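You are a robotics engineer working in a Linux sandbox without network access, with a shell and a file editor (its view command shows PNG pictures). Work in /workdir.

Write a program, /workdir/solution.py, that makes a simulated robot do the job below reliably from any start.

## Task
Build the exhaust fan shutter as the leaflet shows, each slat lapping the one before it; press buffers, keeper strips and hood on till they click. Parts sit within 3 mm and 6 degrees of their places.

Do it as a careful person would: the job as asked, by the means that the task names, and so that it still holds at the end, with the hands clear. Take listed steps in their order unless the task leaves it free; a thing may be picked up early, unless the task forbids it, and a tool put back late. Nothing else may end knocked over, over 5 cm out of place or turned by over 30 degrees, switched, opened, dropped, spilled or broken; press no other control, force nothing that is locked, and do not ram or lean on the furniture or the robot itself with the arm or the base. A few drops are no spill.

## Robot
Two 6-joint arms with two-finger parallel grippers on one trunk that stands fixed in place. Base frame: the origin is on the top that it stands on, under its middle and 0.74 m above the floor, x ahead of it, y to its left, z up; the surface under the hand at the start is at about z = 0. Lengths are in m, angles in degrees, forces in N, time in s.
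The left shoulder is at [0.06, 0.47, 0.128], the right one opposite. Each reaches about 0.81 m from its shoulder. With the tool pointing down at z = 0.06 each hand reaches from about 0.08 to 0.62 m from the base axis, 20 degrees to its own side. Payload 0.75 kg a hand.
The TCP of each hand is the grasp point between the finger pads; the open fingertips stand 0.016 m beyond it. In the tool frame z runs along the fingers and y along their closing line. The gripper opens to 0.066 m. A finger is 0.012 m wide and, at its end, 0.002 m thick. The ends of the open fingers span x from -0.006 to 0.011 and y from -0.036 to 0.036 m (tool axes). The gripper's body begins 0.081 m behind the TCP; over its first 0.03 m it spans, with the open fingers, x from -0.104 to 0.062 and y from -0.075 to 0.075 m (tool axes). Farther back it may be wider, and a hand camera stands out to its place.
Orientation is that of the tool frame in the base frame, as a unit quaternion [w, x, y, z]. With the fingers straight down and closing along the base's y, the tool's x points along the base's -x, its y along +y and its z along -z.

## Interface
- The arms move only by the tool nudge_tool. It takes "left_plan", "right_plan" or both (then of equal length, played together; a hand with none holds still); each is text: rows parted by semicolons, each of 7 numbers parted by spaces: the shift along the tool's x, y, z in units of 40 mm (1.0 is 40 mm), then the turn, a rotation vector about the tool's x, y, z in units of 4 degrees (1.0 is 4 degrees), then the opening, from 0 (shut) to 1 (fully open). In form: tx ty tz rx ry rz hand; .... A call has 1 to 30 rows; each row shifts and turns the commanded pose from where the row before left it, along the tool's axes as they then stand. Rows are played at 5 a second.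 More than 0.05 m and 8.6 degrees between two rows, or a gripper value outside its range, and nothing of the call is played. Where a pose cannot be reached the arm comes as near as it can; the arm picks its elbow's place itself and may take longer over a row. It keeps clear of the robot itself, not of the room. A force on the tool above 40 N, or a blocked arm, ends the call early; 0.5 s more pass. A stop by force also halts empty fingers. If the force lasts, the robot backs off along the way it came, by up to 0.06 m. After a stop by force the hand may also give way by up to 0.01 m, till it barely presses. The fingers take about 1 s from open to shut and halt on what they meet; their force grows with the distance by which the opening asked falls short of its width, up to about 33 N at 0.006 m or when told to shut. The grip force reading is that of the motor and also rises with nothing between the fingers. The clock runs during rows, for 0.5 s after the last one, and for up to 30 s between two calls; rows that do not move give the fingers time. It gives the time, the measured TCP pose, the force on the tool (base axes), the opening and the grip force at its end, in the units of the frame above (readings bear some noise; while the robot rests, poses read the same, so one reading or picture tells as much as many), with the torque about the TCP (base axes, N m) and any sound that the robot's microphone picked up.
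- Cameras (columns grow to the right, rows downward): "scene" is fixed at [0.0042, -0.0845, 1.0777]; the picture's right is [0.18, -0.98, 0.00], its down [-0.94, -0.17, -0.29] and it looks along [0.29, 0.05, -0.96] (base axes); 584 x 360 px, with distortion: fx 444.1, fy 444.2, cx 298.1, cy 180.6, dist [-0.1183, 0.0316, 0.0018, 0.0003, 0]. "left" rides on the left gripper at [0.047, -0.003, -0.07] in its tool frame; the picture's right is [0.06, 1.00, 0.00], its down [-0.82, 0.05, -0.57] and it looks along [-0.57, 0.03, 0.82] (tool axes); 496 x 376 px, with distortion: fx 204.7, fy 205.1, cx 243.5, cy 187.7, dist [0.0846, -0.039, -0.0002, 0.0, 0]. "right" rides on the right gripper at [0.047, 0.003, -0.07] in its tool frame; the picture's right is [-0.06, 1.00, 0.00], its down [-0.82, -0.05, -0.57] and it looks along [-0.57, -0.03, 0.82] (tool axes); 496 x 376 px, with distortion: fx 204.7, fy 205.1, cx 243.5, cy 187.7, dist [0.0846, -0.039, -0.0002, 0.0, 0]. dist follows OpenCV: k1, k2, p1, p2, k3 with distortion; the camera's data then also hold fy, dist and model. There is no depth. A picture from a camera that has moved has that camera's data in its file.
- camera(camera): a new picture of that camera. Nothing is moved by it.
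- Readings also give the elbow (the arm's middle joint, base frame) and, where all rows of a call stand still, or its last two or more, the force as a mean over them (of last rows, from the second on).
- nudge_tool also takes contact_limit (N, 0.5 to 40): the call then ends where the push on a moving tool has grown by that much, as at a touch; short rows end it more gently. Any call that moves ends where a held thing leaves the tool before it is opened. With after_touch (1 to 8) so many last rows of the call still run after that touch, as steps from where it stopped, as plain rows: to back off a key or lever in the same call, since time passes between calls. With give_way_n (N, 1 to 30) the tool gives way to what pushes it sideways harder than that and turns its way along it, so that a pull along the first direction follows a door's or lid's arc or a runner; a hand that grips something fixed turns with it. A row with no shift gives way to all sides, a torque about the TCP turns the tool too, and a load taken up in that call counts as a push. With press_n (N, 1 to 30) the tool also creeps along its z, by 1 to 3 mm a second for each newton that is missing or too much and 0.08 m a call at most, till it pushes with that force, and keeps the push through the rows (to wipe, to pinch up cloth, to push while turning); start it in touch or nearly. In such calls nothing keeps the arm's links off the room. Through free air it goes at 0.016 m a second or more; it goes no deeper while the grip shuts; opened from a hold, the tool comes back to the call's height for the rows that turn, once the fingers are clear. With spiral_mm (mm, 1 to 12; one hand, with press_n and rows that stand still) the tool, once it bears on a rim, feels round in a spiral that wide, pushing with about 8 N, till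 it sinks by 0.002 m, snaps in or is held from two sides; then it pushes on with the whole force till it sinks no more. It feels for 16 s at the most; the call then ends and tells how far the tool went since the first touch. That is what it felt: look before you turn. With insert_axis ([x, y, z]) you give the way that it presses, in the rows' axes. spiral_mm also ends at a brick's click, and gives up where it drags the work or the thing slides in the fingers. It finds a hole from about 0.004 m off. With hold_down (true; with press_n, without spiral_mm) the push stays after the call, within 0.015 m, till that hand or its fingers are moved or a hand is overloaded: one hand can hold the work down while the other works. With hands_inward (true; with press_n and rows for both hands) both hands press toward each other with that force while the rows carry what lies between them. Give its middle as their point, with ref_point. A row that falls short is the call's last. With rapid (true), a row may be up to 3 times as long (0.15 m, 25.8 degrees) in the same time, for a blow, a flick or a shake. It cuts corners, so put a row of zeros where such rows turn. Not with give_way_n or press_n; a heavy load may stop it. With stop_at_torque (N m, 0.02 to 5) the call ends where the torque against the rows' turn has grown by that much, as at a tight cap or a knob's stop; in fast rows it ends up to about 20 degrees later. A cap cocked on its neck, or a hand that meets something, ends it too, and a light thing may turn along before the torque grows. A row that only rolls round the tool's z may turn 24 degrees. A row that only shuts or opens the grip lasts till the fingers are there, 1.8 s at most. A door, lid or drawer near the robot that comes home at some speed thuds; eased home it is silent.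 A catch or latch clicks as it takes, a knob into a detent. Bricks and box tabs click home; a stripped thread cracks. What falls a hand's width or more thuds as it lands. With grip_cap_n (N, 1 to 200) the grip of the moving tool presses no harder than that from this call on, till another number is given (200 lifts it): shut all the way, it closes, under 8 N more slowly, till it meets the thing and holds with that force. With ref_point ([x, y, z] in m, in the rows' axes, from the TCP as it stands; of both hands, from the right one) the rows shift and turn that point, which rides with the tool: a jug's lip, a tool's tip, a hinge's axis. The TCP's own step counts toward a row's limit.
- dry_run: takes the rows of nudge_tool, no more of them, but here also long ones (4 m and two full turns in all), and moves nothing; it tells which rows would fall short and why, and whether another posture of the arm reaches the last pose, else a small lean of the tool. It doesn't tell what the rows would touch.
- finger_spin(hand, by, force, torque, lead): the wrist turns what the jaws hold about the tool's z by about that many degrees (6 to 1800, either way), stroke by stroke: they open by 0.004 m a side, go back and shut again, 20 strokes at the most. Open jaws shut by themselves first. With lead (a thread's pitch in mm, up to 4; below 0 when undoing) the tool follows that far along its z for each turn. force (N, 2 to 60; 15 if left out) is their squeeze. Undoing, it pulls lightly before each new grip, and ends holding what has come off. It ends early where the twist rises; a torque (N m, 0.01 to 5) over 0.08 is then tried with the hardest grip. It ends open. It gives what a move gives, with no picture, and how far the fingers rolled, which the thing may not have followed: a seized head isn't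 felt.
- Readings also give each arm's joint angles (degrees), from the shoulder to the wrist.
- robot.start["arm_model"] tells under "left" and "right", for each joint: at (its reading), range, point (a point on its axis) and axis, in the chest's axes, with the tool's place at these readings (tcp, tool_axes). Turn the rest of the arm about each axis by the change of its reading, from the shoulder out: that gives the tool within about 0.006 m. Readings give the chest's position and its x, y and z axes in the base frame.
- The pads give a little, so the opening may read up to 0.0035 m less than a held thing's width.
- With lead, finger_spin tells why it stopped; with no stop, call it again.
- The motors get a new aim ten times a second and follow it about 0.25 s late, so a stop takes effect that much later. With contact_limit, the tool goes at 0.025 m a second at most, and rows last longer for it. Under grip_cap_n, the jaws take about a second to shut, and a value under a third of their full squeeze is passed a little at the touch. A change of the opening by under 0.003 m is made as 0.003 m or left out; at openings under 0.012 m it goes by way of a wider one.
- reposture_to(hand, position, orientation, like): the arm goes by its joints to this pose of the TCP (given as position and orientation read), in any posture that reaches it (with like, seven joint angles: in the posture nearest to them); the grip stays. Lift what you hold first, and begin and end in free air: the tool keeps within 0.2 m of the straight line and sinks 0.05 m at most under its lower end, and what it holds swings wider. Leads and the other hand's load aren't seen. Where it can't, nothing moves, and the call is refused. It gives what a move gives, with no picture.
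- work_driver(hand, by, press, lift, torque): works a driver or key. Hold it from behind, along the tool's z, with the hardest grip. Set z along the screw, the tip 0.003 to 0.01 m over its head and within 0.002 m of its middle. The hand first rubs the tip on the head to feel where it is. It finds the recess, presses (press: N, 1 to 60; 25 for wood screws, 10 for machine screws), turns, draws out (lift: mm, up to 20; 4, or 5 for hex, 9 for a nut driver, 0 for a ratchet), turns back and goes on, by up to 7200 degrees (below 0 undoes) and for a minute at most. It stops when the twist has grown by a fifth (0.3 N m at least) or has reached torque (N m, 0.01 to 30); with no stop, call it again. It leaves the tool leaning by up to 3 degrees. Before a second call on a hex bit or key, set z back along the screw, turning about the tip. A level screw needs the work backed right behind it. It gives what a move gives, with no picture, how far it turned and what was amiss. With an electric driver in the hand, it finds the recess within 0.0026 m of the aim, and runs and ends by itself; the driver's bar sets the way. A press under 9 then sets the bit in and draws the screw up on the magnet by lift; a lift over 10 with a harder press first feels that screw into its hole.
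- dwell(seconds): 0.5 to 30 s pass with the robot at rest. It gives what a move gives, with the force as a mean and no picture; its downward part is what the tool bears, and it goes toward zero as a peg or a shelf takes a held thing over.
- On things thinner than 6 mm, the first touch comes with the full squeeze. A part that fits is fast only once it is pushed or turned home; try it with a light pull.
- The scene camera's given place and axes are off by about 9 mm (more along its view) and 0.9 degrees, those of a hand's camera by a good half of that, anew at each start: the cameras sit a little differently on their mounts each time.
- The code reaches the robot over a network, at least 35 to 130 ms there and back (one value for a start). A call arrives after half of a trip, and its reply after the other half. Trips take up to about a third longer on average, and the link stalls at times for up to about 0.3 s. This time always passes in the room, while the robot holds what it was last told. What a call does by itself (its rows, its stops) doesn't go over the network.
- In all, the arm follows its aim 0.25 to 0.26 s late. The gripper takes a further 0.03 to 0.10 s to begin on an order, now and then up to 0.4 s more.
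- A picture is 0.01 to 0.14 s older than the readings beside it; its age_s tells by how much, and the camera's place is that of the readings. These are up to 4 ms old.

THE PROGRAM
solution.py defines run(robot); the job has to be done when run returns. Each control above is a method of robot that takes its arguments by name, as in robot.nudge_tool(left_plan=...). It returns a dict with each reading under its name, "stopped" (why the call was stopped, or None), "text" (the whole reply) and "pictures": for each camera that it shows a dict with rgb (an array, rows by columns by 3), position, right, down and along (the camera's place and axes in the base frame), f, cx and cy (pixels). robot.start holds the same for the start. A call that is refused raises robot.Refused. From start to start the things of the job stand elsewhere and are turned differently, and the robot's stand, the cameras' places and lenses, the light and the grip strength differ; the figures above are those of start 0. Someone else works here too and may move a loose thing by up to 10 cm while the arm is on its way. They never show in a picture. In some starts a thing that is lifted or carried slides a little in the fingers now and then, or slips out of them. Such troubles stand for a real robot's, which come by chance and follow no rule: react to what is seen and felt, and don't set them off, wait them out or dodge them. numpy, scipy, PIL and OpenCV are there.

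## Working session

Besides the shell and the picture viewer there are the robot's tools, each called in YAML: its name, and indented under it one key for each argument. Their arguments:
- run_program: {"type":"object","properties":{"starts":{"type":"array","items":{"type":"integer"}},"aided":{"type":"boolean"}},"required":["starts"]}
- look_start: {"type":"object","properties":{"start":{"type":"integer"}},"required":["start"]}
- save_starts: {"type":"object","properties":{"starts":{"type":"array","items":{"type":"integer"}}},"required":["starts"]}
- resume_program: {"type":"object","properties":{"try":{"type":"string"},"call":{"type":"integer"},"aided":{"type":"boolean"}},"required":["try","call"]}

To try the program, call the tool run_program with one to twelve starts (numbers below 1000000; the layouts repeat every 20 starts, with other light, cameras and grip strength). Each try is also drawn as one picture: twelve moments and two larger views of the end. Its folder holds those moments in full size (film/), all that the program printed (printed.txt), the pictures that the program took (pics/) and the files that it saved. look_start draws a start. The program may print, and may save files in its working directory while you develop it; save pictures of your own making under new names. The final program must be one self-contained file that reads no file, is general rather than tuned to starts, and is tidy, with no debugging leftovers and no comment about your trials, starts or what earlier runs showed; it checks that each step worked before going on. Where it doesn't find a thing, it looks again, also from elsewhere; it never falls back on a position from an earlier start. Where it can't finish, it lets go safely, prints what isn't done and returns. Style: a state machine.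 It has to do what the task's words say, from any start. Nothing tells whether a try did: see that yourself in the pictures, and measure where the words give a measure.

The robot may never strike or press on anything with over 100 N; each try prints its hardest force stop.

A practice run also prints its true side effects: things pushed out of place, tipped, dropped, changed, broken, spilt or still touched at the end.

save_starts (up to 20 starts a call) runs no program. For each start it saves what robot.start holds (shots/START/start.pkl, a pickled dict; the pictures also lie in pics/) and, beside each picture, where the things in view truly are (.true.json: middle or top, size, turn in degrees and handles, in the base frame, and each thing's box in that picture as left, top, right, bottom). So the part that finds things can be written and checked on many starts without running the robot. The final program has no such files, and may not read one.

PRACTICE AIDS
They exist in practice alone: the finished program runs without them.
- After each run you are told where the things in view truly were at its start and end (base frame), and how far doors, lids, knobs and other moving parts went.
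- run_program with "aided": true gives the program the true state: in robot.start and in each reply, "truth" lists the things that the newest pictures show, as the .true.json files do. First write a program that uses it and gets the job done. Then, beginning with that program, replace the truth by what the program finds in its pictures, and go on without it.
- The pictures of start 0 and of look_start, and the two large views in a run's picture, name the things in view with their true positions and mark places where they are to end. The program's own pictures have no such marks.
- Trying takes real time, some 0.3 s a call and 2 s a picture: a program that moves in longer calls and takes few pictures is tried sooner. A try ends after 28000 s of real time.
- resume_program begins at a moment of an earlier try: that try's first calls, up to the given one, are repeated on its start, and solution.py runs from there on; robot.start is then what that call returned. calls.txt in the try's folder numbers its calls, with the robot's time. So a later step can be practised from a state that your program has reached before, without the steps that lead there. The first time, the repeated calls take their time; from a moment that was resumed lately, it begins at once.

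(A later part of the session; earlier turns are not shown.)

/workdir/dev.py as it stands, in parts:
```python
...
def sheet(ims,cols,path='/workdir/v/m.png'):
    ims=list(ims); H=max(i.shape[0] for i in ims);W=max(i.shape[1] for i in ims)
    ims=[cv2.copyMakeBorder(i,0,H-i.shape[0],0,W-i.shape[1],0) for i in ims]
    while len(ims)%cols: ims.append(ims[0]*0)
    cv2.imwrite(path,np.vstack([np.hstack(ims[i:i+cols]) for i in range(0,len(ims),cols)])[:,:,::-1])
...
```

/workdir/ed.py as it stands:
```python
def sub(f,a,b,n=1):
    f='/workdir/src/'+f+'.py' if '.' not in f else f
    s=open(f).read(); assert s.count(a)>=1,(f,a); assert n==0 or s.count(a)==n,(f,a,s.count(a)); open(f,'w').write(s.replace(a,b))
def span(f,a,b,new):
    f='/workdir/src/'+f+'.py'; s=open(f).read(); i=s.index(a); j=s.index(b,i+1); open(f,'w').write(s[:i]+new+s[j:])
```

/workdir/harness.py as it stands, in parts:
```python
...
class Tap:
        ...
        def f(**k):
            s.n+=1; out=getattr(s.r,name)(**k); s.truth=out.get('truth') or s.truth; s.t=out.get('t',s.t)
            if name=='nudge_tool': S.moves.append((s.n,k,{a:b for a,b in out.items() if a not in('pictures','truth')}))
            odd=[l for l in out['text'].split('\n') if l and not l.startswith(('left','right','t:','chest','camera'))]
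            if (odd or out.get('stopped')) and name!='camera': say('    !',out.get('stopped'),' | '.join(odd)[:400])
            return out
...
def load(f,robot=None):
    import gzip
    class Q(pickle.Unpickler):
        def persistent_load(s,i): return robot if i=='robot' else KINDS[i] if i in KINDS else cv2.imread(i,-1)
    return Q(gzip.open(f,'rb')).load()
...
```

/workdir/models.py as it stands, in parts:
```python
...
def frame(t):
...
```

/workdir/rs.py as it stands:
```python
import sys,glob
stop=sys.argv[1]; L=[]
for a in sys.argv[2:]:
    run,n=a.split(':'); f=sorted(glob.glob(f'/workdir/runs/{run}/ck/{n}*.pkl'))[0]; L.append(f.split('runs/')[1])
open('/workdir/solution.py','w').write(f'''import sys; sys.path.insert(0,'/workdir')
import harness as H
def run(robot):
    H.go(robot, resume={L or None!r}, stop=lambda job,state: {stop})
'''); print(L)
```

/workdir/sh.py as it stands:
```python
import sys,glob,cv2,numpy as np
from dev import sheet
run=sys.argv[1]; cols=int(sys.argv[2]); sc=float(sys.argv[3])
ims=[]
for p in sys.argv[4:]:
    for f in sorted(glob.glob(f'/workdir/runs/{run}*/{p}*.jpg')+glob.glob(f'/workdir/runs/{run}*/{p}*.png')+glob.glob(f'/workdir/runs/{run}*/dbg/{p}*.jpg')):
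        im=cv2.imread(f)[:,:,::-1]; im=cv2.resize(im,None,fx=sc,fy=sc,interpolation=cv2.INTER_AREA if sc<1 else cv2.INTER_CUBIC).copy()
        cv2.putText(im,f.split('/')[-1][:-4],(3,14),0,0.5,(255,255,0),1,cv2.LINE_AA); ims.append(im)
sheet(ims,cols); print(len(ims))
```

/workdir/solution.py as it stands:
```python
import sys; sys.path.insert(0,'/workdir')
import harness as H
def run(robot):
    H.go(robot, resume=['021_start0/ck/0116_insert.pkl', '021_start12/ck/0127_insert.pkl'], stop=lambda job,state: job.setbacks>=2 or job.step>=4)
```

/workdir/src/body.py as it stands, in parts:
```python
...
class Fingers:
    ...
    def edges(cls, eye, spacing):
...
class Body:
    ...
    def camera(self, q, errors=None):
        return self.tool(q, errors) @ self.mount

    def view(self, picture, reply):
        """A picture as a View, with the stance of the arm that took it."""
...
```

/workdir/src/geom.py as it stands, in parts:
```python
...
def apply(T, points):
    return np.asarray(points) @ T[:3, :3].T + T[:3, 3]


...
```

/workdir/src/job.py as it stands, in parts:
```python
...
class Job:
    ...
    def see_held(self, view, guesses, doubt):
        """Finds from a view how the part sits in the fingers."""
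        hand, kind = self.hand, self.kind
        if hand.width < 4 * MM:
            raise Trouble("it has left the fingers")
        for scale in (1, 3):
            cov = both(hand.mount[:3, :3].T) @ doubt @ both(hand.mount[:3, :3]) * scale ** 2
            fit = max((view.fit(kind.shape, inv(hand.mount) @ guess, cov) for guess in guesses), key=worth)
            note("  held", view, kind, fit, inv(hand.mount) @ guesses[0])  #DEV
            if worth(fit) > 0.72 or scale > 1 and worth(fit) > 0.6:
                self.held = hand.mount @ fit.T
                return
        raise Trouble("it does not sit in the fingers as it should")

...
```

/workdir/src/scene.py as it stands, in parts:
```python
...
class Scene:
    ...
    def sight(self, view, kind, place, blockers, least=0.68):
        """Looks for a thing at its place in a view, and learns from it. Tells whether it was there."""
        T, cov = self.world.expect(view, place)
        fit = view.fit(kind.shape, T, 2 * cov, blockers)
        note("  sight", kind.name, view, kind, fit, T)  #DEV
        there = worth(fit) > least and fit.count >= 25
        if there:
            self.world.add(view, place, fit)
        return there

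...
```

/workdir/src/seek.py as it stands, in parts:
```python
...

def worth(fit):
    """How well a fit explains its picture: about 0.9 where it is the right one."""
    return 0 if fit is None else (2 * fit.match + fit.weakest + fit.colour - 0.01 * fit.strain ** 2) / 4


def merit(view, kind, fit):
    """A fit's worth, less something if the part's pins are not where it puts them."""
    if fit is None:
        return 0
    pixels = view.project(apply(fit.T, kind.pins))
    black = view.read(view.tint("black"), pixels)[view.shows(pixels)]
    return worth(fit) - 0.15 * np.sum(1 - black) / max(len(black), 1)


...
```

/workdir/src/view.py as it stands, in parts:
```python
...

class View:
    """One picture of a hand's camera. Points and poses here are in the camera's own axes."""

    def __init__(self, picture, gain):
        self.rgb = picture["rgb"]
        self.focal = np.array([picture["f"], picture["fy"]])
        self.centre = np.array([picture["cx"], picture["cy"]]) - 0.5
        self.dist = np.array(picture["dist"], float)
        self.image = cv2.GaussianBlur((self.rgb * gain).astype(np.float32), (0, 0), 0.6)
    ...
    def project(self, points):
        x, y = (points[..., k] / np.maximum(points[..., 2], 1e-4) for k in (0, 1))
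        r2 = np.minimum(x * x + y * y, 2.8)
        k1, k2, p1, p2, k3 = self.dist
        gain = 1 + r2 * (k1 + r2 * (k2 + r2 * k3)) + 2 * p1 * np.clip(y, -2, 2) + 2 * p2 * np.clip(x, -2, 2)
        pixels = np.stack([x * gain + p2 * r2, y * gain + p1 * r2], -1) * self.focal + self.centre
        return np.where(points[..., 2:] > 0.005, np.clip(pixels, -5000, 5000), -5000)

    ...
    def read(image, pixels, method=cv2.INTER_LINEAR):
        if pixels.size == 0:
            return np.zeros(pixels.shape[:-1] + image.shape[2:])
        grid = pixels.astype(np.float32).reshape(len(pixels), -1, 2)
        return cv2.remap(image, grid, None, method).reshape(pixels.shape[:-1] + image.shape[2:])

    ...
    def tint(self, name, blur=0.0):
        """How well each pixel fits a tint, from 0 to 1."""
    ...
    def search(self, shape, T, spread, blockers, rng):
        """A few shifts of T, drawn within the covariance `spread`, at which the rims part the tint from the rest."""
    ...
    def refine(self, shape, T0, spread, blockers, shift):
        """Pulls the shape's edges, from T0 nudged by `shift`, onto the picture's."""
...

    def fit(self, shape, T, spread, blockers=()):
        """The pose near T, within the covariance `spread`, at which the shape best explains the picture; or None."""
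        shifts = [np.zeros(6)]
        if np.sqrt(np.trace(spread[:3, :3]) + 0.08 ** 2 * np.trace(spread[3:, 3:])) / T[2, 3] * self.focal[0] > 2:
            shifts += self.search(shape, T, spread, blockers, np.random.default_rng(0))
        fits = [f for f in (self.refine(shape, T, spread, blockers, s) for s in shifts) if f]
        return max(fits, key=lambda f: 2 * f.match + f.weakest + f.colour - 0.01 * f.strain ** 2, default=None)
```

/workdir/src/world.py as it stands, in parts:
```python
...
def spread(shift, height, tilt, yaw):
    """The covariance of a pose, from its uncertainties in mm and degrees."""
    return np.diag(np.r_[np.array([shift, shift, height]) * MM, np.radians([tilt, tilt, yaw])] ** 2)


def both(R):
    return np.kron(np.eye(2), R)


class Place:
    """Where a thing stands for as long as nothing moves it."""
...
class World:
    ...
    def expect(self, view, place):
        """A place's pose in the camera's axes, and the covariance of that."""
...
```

View /workdir/v/m.png

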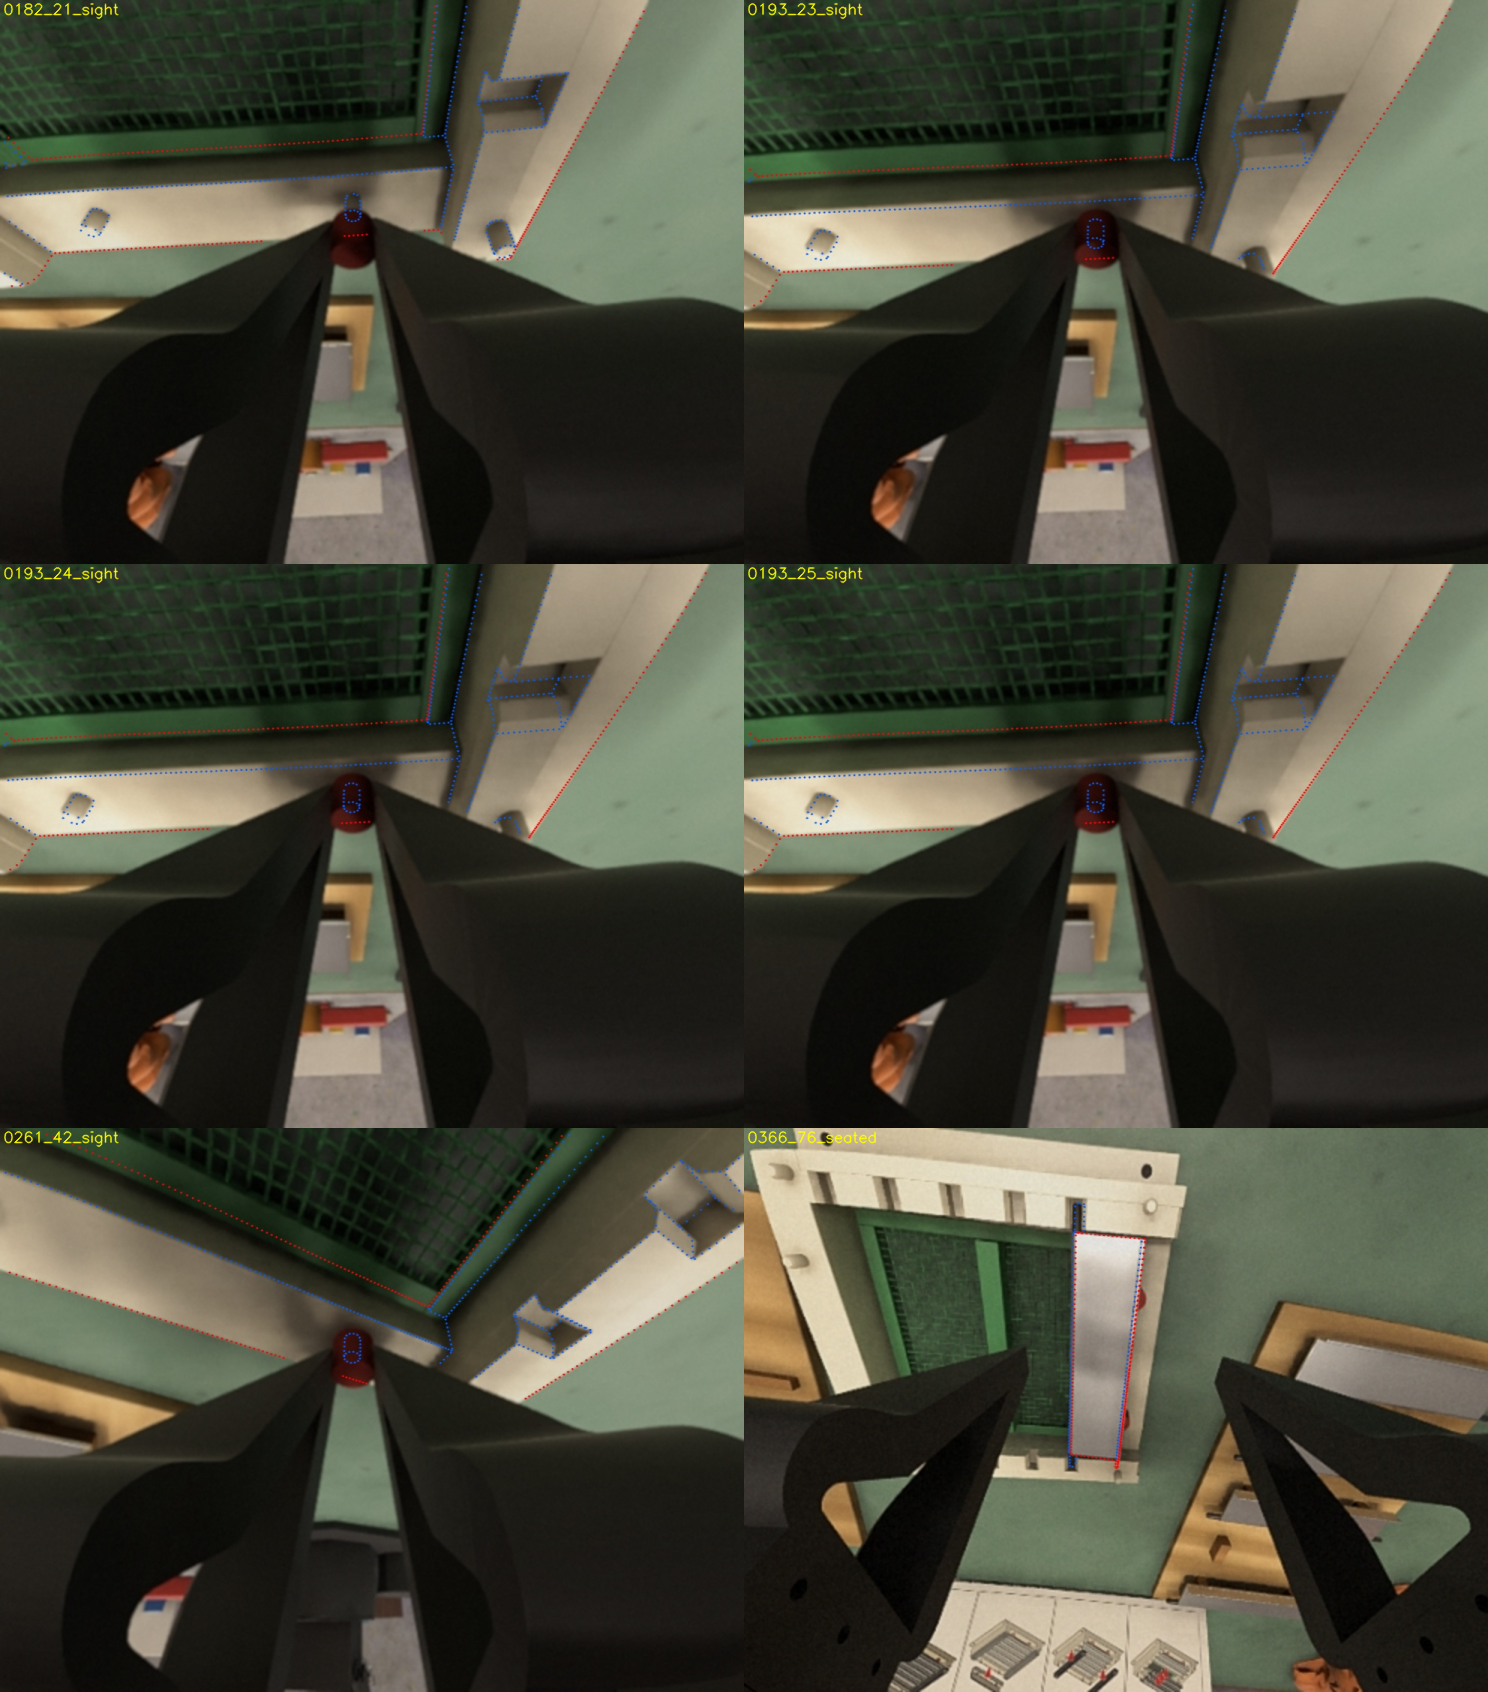

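```bash
cd /workdir; cat > t16.py <<'E'
import harness as H,glob,time
from src.job import *
from dev import U,draw,sheet
job,_=H.load('runs/022_start0/ck/0193_recover.pkl')
v,r=H.load('runs/022_start0/dbg/0193_23_sight.pkl'); v.stance.body=job.hand
bl=[(job.kind.shape, inv(job.hand.mount)@job.held)]
for shift in(2,8):
    place=Place(job.scene.frame.T,spread(shift,0.2,0.05,shift/2)); T,cov=job.world.expect(v,place)
    B=[(k.shape,T@t) for k,t in job.scene.seated]+bl
    t=time.time(); S=v.search(FRAME.shape,T,2*cov,B,np.random.default_rng(0)); print('search',time.time()-t)
    ax=both(v.camera[:3,:3])
    for s in S:
        t=time.time(); f=v.refine(FRAME.shape,T,2*cov,B,s); print(ax@s*U,'->',ax@gap(f.T,T)*U,worth(f),time.time()-t)
    for dx,dy in itertools.product((-3,0,3),repeat=2):
        s=ax.T@np.r_[dx*MM,dy*MM,0,0,0,0]; f=v.refine(FRAME.shape,T,2*cov,B,s); print(dx,dy,'->',ax@gap(f.T,T)*U,worth(f))
P,a,rim=v.edges(FRAME.shape,T,B,4); im=cv2.resize(np.dstack([(v.tint('pale')*255).astype(np.uint8)]*3),None,fx=2,fy=2)
for (x,y),r in zip(v.project(apply(T,P)),rim): cv2.circle(im,(int(2*x),int(2*y)),2,(255,0,0) if r else (0,90,255),-1)
sheet([im],1)
E
python t16.py
```

```text
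search 0.0841226577758789
[-1.15 -0.83 -0.28 -0.18  0.    0.16] -> [-0.73 -1.22 -0.49  0.07  0.11  0.14] 0.6241771432532826 0.09794259071350098
[-1.08 -0.95 -0.27 -0.22 -0.05 -0.04] -> [-1.15 -0.4  -0.77  0.19  0.27 -0.24] 0.6256225348762317 0.10472822189331055
[-0.82 -0.4  -0.3  -0.18 -0.02  0.26] -> [-1.17 -0.32 -0.85  0.25  0.29 -0.26] 0.6371733111886516 0.10455012321472168
-3 -3 -> [-0.29 -2.04 -0.07 -0.13 -0.1   0.53] 0.8892570390630127
-3 0 -> [-1.47 -0.7  -0.42 -0.04  0.05 -0.34] 0.49725591673487435
-3 3 -> [-1.04  3.87 -0.39  0.06 -0.01  0.47] 0.4635938042933223
0 -3 -> [-0.3  -2.05 -0.08 -0.14 -0.1   0.52] 0.8926105611236304
0 0 -> [-1.17 -0.33 -0.85  0.25  0.29 -0.26] 0.6403520725398724
0 3 -> [-1.89  1.61 -1.15  0.39  0.56 -1.15] 0.5684671056797419
3 -3 -> [ 2.9  -2.38  0.47 -0.14 -0.28  0.11] 0.42281465980642385
3 0 -> [ 1.63  0.78 -1.39 -0.32  0.05  0.11] 0.44831685331468574
3 3 -> [ 0.7   2.64 -1.56 -0.37  0.22 -0.87] 0.41511544060726696
search 0.08860278129577637
[-1.19 -0.68 -0.47 -0.05  0.07  0.07] -> [-1.16 -0.38 -0.78  0.19  0.27 -0.25] 0.6320728071131465 0.09666585922241211
[-1.66 -0.99 -0.51 -0.04  0.01 -0.31] -> [-1.16 -0.38 -0.78  0.19  0.27 -0.24] 0.6346562123930694 0.09919476509094238
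[-1.92 -0.34 -0.94  0.05 -0.01  0.02] -> [-1.17 -0.36 -0.82  0.21  0.28 -0.24] 0.6372237277538023 0.10284948348999023
-3 -3 -> [-0.29 -2.04 -0.08 -0.13 -0.1   0.53] 0.8902929917861092
-3 0 -> [-1.68 -0.82 -0.28 -0.13 -0.05 -0.41] 0.46106363102577247
-3 3 -> [-1.02  3.88 -0.37  0.05 -0.02  0.49] 0.46746824246585933
0 -3 -> [-0.3  -2.05 -0.08 -0.14 -0.1   0.52] 0.8937883672492548
0 0 -> [-1.17 -0.33 -0.85  0.25  0.29 -0.26] 0.6408218500332362
0 3 -> [-1.88  1.6  -1.13  0.38  0.55 -1.15] 0.5699705328452775
3 -3 -> [ 2.92 -2.43  0.52 -0.13 -0.23  0.12] 0.42832844252797103
3 0 -> [ 1.67  0.73 -1.32 -0.34  0.08  0.13] 0.44861355046197426
3 3 -> [ 0.68  2.73 -1.66 -0.42  0.08 -0.95] 0.42402802790149113
```

View /workdir/v/m.png

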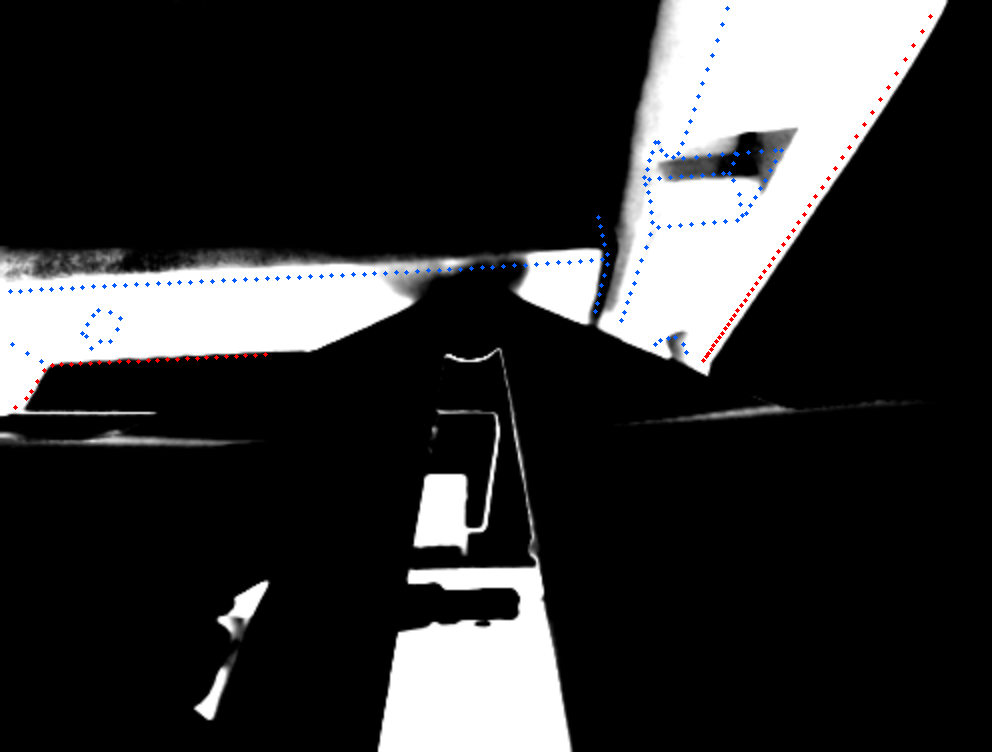

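```bash
cd /workdir; python - <<'E'
from ed import *
span('seek','def worth(fit):','def merit(','')
sub('view','class View:','''def worth(fit):
    """How well a fit explains its picture: about 0.9 where it is the right one."""
    return 0 if fit is None else (2 * fit.match + fit.weakest + fit.colour - 0.01 * fit.strain ** 2) / 4


class View:''')
s=open('src/view.py').read(); i=s.index('    def fit(self')
open('src/view.py','w').write(s[:i]+'''    def fit(self, shape, T, spread, blockers=(), enough=0.0):
        """The pose near T, within the covariance `spread`, at which the shape best explains the picture; or None.

        While the best fit is not worth `enough`, it starts again from a little way to each side."""
        shifts = [np.zeros(6)]
        if np.sqrt(np.trace(spread[:3, :3]) + 0.08 ** 2 * np.trace(spread[3:, 3:])) / T[2, 3] * self.focal[0] > 2:
            shifts += self.search(shape, T, spread, blockers, np.random.default_rng(0))
        best = max((self.refine(shape, T, spread, blockers, shift) for shift in shifts), key=worth)
        for reach in (2 * MM, 4 * MM):
            if best and worth(best) < enough:
                shifts = [gap(best.T, T) + side * reach * spread[k] / spread[k, k] for k in (0, 1) for side in (-1, 1)]
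                best = max([best] + [self.refine(shape, T, spread, blockers, shift) for shift in shifts], key=worth)
        return best
''')
sub('scene','fit = view.fit(kind.shape, T, 2 * cov, blockers)','fit = view.fit(kind.shape, T, 2 * cov, blockers, 0.76)')
sub('job','inv(hand.mount) @ guess, cov) for guess','inv(hand.mount) @ guess, cov, (), 0.72) for guess')
E
python rs.py 'job.setbacks>=2 or job.step>=9' 022_start0:0366_find
```

```text
['022_start0/ck/0366_find.pkl']
```

resume_program:
  try: "022_start0"
  call: 366
  aided: true

```text
start 0: the program ran to its end; ended at 1030 s after 294 calls; force stops 0; side effects: none; picture: runs/023_start0/film.png
truly, at the start (base frame, m): shutter frame middle [0.337, 0.089, 0.022], turned -85.0 degrees; shutter slat middle [0.242, 0.31, 0.024], turned -90.0 degrees; shutter slat middle [0.306, 0.31, 0.024], turned -90.0 degrees; shutter slat middle [0.37, 0.31, 0.024], turned -90.0 degrees; shutter slat middle [0.434, 0.31, 0.024], turned -90.0 degrees; shutter slat middle [0.498, 0.31, 0.024], turned -90.0 degrees; insect screen middle [0.327, -0.14, 0.024], turned -61.0 degrees; rubber buffer middle [0.462, -0.103, 0.015], turned -167.0 degrees; rubber buffer middle [0.285, -0.37, 0.006], turned -96.0 degrees; keeper strip middle [0.325, -0.267, 0.015], turned -90.0 degrees; keeper strip middle [0.327, -0.415, 0.011], turned -178.0 degrees; rain hood middle [0.472, -0.314, 0.016], turned -78.0 degrees; trim board middle [0.35, -0.205, 0.008], turned -90.0 degrees; slat board middle [0.37, 0.31, 0.011], turned -90.0 degrees; brown plug middle [0.525, -0.218, 0.006], turned 0.0 degrees; leaflet middle [0.635, 0.075, 0.133], turned -90.0 degrees
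truly, at the end (base frame, m): shutter frame middle [0.271, 0.052, 0.022], turned -174.0 degrees; shutter slat middle [0.273, 0.029, 0.033], turned -174.0 degrees; shutter slat middle [0.268, 0.085, 0.033], turned -174.0 degrees; shutter slat middle [0.271, 0.057, 0.033], turned -174.0 degrees; shutter slat middle [0.265, 0.113, 0.033], turned -174.0 degrees; shutter slat middle [0.278, 0.002, 0.033], turned -174.0 degrees; insect screen middle [0.271, 0.049, 0.012], turned -174.0 degrees; keeper strip middle [0.19, 0.043, 0.04], turned 6.0 degrees; keeper strip middle [0.327, -0.415, 0.011], turned -178.0 degrees; rain hood middle [0.472, -0.314, 0.016], turned -78.0 degrees; slat board middle [0.37, 0.31, 0.011], turned -90.0 degrees; trim board middle [0.35, -0.205, 0.008], turned -90.0 degrees; orange work shirt middle [0.552, 0.542, 0.044], its own corners (two of the hem, then the upper outer ends) [[0.56, 0.448, 0.003], [0.533, 0.552, 0.002], [0.681, 0.461, 0.012], [0.493, 0.473, 0.001]], the middle of its top edge [0.584, 0.652, 0.004], 12% lying open; leaflet middle [0.635, 0.075, 0.133], turned -90.0 degrees
resumed 022_start0/ck/0366_find.pkl
end: seated 9 calls 660 t 1030.2 real 945
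```

```bash
cd /workdir; cat runs/023*/detail.txt | grep -v "vantage\|lower\|sight frame W0.[89]\|held W0.[89]" | cut -c1-170
```

```text
366 STATE find slat 4 t=606.0 real=0
366   leads [(0.92, [0.311, 0.311]), (0.9, [0.377, 0.311]), (0.89, [0.248, 0.311]), (0.82, [0.473, -0.313]), (0.76, [0.503, 0.311])]
368   examine slat 0.89 90 [49. 78. 63. 59.] W0.82 m0.86 w0.78 c0.80 s1.0 n305
370   examine slat 0.889 90 [65. 93. 66. 58.] W0.94 m0.94 w0.90 c1.00 s0.9 n296
370   sight slat W0.82 m0.86 w0.78 c0.80 s0.3 n306 [ 0.3 -0.1  0.1 -0.1 -0.3  0. ]
370 STATE pick slat 4 t=615.8 real=17
370   pick left 0 1 0.028 0 0.013 sunk 0
372   sight slat W0.93 m0.92 w0.89 c0.99 s0.7 n349 [ 0.3  0.2  0.4  0.3 -0.2 -0. ]
378   grip 36 36.8
380 STATE route slat 4 t=631.5 real=43
380   route 0.73 12.1
380 STATE insert slat 4 t=631.5 real=43
382   off [[1.2, -1.4, 32.0], [1.2, -0.3, 33.2]]
385   off [[-0.1, -0.4, 8.9], [-0.1, 0.4, 8.9]]
390   off [[0.1, -0.7, 0.0], [0.1, -0.3, 0.1]]
390 STATE release slat 4 t=643.8 real=72
393 STATE check slat 4 t=648.7 real=82
395   seated W0.88 m0.88 w0.81 c1.00 s1.9 n247 [-0.4 -0.  -2.3  2.4 -1.7 -0. ]
395   check [[0.2, -0.3, -5.6], [0.3, -0.2, -0.1]] 2.97 0
395 STATE next_part slat 4 t=650.8 real=87
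395 STATE find slat 5 t=650.8 real=87
395   leads [(0.9, [0.377, 0.311]), (0.89, [0.248, 0.311]), (0.82, [0.473, -0.313]), (0.76, [0.503, 0.311]), (0.69, [0.425, 0.128])]
397   examine slat 0.861 90 [49. 77. 64. 59.] W0.82 m0.86 w0.77 c0.79 s0.9 n303
399   examine slat 0.889 90 [65. 92. 71. 57.] W0.93 m0.93 w0.88 c1.00 s1.2 n296
399   sight slat W0.82 m0.86 w0.77 c0.80 s0.8 n302 [-0.5  0.  -0.2 -0.3 -0.9 -0.1]
399 STATE pick slat 5 t=661.3 real=107
399   pick left 0 1 0.028 0 0.013 sunk 0
401   sight slat W0.95 m0.95 w0.92 c1.00 s1.2 n346 [-0.2  0.1 -0.2  0.5  0.1 -0. ]
408   grip 35.6 36.8
410 STATE route slat 5 t=678.2 real=137
410   route 0.432 12.1
410 STATE insert slat 5 t=678.2 real=137
412   off [[-1.0, -1.3, 32.4], [-1.0, -0.7, 34.6]]
421   off [[-0.7, 0.1, 10.2], [-0.7, -0.0, 10.6]]
429   off [[0.4, -0.4, 0.7], [0.4, 0.1, 2.2]]
429 STATE release slat 5 t=700.2 real=194
432 STATE check slat 5 t=705.1 real=206
434   seated W0.90 m0.90 w0.81 c1.00 s1.1 n266 [-0.3 -0.3 -1.3  0.9 -1.5  0.1]
434   check [[0.1, 0.3, -3.7], [0.2, 0.1, 0.7]] 1.69 0
434 STATE next_part slat 5 t=707.1 real=211
434 STATE find slat 6 t=707.1 real=211
434   leads [(0.89, [0.248, 0.311]), (0.82, [0.473, -0.313]), (0.76, [0.503, 0.311]), (0.7, [0.425, 0.128]), (0.68, [0.314, 0.17])]
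436   examine slat 0.885 90 [51. 77. 63. 59.] W0.82 m0.86 w0.76 c0.81 s1.0 n306
438   examine slat 0.814 90 [67. 94. 74. 59.] W0.95 m0.95 w0.91 c0.99 s0.9 n296
438   sight slat W0.83 m0.88 w0.77 c0.80 s0.6 n307 [0.2 0.1 0.6 0.1 0.  0.1]
438 STATE pick slat 6 t=717.9 real=232
438   pick left 0 1 0.028 0 0.013 sunk 0
440   sight slat W0.95 m0.94 w0.91 c0.99 s0.7 n346 [ 0.4  0.3  0.2  0.3 -0.   0. ]
446   grip 36 36.8
448 STATE route slat 6 t=733.8 real=259
448   route 0.473 12.1
448 STATE insert slat 6 t=733.8 real=259
450   off [[0.6, -0.3, 30.9], [0.6, 0.0, 31.3]]
459   off [[-0.3, 0.0, 10.6], [-0.3, -0.5, 9.7]]
466   off [[0.4, 0.6, 1.3], [0.4, 0.6, 2.0]]
466 STATE release slat 6 t=754.5 real=309
469 STATE check slat 6 t=759.3 real=321
471   seated W0.91 m0.90 w0.85 c1.00 s1.9 n241 [-0.4 -0.3 -1.9  2.6 -1.5 -0.5]
471   check [[0.3, -0.7, -5.1], [0.4, 0.7, 0.0]] 3.07 0
471 STATE next_part slat 6 t=761.4 real=326
471 STATE find slat 7 t=761.4 real=326
471   leads [(0.83, [0.473, -0.313]), (0.76, [0.503, 0.311]), (0.69, [0.425, 0.128]), (0.68, [0.314, 0.17]), (0.64, [0.398, 0.017])]
474   examine slat 0.818 102 [39. 49. 55. 33.] W0.64 m0.65 w0.51 c0.86 s3.4 n304
476   examine slat 0.875 102 [52. 47. 52. 50.] W0.62 m0.63 w0.35 c0.91 s1.8 n284
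479   examine slat 0.774 90 [51. 79. 72. 61.] W0.82 m0.87 w0.80 c0.77 s1.1 n230
482   examine slat 0.85 90 [70. 88. 70. 62.] W0.94 m0.94 w0.90 c0.98 s1.5 n228
482   sight slat W0.81 m0.86 w0.79 c0.76 s1.1 n228 [ 0.1  0.8  0.8  0.7 -0.9 -0. ]
482 STATE pick slat 7 t=791.7 real=382
482   pick left 0.876 -1 0.028 -10 0.013 sunk 0
484   sight slat W0.88 m0.88 w0.84 c0.94 s0.9 n336 [-0.2 -0.3  0.6 -0.2  0.2  0.2]
490   grip 36 36.8
492   held W0.75 m0.77 w0.65 c0.81 s1.1 n338 [ 1.  -0.3  0.7  0.  -1.4  1.2]
492 STATE route slat 7 t=803.7 real=406
492   route 0.539 12.1
492 STATE insert slat 7 t=803.7 real=406
494   off [[-2.7, -1.8, 36.4], [-2.6, -0.3, 39.7]]
503   off [[0.4, -1.1, 7.8], [0.4, -1.6, 8.2]]
510   off [[0.6, -0.5, 9.5], [0.6, -0.0, 9.1]]
517   off [[-1.1, 0.6, -0.1], [-1.1, -0.2, -0.4]]
517 STATE release slat 7 t=830.4 real=473
520 STATE check slat 7 t=835.6 real=491
522   seated W0.88 m0.88 w0.81 c1.00 s2.2 n248 [ 1.4  0.7 -0.7  3.4  1.5 -0.1]
522   check [[-1.4, -0.9, -0.1], [-1.3, -0.9, -3.1]] 3.69 0
522 STATE next_part slat 7 t=837.9 real=496
522 STATE find keeper strip 8 t=837.9 real=496
522   leads [(0.86, [0.329, -0.265]), (0.83, [0.329, -0.412]), (0.64, [0.452, 0.314]), (0.6, [0.386, 0.317]), (0.56, [0.521, 0.32])]
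526   examine keeper strip 0.854 0 [79. 63. 59.] W0.79 m0.89 w0.77 c0.59 s0.2 n315
528   examine keeper strip 0.887 0 [87. 70. 69.] W0.87 m0.93 w0.89 c0.72 s1.1 n150
528   sight keeper strip W0.75 m0.89 w0.77 c0.60 s3.7 n315 [ 1.   0.6 -4.2  0.1 -3.  -0.1]
528 STATE pick keeper strip 8 t=857.1 real=527
528   pick right 1.29 -1 0.038 0 0.013 sunk 0
530   sight keeper strip W0.87 m0.90 w0.88 c0.80 s0.7 n188 [-0.5 -0.2  0.   0.   0.2  0.1]
536   grip 16.8 18.1
538 STATE route keeper strip 8 t=868.7 real=548
538   route 1.53 12.2
538 STATE insert keeper strip 8 t=868.7 real=549
540   sight frame W0.77 m0.87 w0.35 c1.00 s0.9 n114 [ 0.3 -0.6 -0.2 -0.  -0.1 -0.1]
540   off [[0.9, 3.5, 29.6], [0.3, 3.5, 33.0]]
549   sight frame W0.79 m0.89 w0.49 c1.00 s3.0 n71 [ 0.2  0.  -1.7  0.   0.5  0.1]
549   off [[0.6, -1.3, 12.8], [0.7, -1.4, 11.9]]
556   sight frame W0.72 m0.83 w0.28 c1.00 s2.5 n74 [ 0.4 -0.4 -0.2 -0.3  0.3 -0. ]
556   off [[0.6, -0.3, 12.2], [0.5, -0.3, 11.3]]
565   sight frame W0.74 m0.85 w0.27 c1.00 s1.1 n67 [ 0.1 -0.1 -0.7  0.1  0.   0. ]
565   off [[0.0, 0.1, 1.1], [0.0, 0.1, 1.5]]
565 STATE release keeper strip 8 t=898.9 real=616
566       press 10 [-0.8 -0.4  4. ] [198.43   9.58  53.44] []
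567       press 17 [ 1.1  2.2 12.3] [198.54   9.42  53.29] []
568       press 24 [ 1.   2.3 18.3] [198.52   9.29  53.18] []
569       press 31 [ 1.3  4.5 23.3] [198.58   9.19  53.1 ] []
570       press 38 [ 1.4  4.2 28.1] [198.58   9.09  53.02] []
571     ! None heard: snap
573 STATE check keeper strip 8 t=911.3 real=654
575   seated W0.92 m0.91 w0.87 c1.00 s0.4 n132 [-0.3 -0.1  0.2 -0.2 -0.6 -0.2]
575   check [[0.1, 0.1, -0.2], [0.6, 0.1, 0.5]] 0.582 0
575 STATE press_home keeper strip 8 t=913.7 real=658
581       press 10 [-0.4  1.2  9.6] [206.18 -27.07  63.02] []
582       press 17 [-0.3  0.  16.3] [206.25 -27.16  63.07] []
583       press 24 [-0.1  0.3 20.3] [206.24 -27.25  63.01] []
584       press 31 [ 0.2 -0.9 27.4] [206.32 -27.32  62.95] []
585       press 34.6 [-0.4 -0.8 32.5] [206.28 -27.33  62.94] []
595       press 10 [ 0.4 -1.5  2.4] [190.7  112.23  62.74] []
596       press 17 [2.5 6.  9.9] [190.78 112.21  62.61] []
597       press 24 [-0.5  0.4 15.6] [190.9  112.08  62.45] []
598       press 31 [ 1.   4.  22.9] [190.99 112.17  62.36] []
599       press 38 [ 1.5  4.1 29.6] [191.1  112.17  62.26] []
600 STATE check keeper strip 8 t=949.2 real=742
602   seated W0.91 m0.90 w0.86 c0.99 s1.1 n140 [ 0.2 -0.1 -0.1  0.3 -2.  -0.2]
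602   check [[-0.4, 0.1, -0.1], [0.1, 0.1, -0.2]] 2.06 0
602 STATE press_home keeper strip 8 t=952.0 real=747
611       press 10 [-0.3 -4.1  1.4] [191.19 114.19  62.86] []
612       press 17 [0.2 1.  8.2] [191.21 114.22  62.75] []
613       press 24 [-0.6  0.5 12.3] [191.28 114.08  62.66] []
614       press 31 [ 1.3  4.1 20.1] [191.39 114.12  62.55] []
615       press 38 [ 1.1  4.2 25.6] [191.48 114.08  62.48] []
616       press 43.4 [ 1.9  3.7 28.1] [191.36 114.11  62.19] []
623       press 10 [ 0.1 -1.5  9.6] [205.21 -26.69  63.05] []
624       press 17 [-0.4  0.4 15.3] [205.32 -26.67  63.06] []
625       press 24 [ 0.5  0.1 20.8] [205.3  -26.68  62.98] []
626       press 31 [-0.8  0.4 24.9] [205.4  -26.77  62.87] []
627       press 37.1 [-0.9 -1.  27.8] [205.39 -26.73  62.91] []
628       press 40.3 [ 0.1 -0.1 36.1] [205.49 -26.74  62.9 ] []
629 STATE check keeper strip 8 t=988.2 real=843
631   seated W0.90 m0.90 w0.83 c0.99 s0.9 n147 [ 0.1 -0.4 -0.3  0.7 -1.6 -0.2]
631   check [[-0.3, 0.4, 0.5], [0.2, 0.4, -1.0]] 1.75 0
631 STATE press_home keeper strip 8 t=991.3 real=848
642       press 10 [-1.  -2.9  2.7] [191.26 113.07  62.81] []
643       press 17 [ 0.7  5.2 12.6] [191.33 113.04  62.64] []
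644       press 24 [ 1.4  4.  14.8] [191.4  112.99  62.5 ] []
645       press 31 [ 1.   6.8 22.9] [191.51 113.03  62.53] []
646       press 38 [-0.3  4.7 26.5] [191.39 112.89  62.35] []
647       press 42.5 [ 1.5  5.8 30.1] [191.49 112.85  62.37] []
653       press 10 [-0.1  0.3  7.5] [206.21 -27.4   63.04] []
654       press 17 [-0.4 -0.3 12.2] [206.31 -27.4   63.04] []
655       press 24 [ 0.2  0.6 17.3] [206.31 -27.4   63.03] []
656       press 31 [-0.8 -0.9 19.9] [206.31 -27.49  62.94] []
657       press 38 [-1.1 -1.3 29.3] [206.42 -27.49  62.92] []
658 STATE check keeper strip 8 t=1027.1 real=941
660   seated W0.91 m0.90 w0.84 c0.99 s0.9 n144 [ 0.1  0.  -0.5 -0.1 -1.6 -0.2]
660   check [[-0.4, -0.0, -0.8], [0.2, -0.0, -0.1]] 1.65 2
660 STATE next_part keeper strip 8 t=1030.2 real=945
660 STATE find keeper strip 9 t=1030.2 real=945
```

```bash
cd /workdir; python sh.py 023 2 0.7 0522_*seated 0556_*sight 0565_*held 0660_*seated | tail -1; python - <<'E'
import pickle
M=pickle.load(open('/workdir/runs/023_start0/moves.pkl','rb'))
for n,k,r in M:
    if 569<=n<=572: print(n,r['t'],r['right_position'],r['right_wrist_force'],[l for l in r['text'].split('\n') if 'heard' in l])
E
```

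```text
4
569 905.7 [0.1961, 0.0003, 0.0521] [1.3, 4.5, 23.3] []
570 907.1 [0.1961, 0.0002, 0.052] [1.4, 4.2, 28.1] []
571 908.1 [0.1958, 0.0003, 0.0518] [1.5, 3.8, 0.4] ['heard: snap']
572 909.4 [0.1948, 0.0005, 0.0514] [0.2, 1.6, 0.6] []
```

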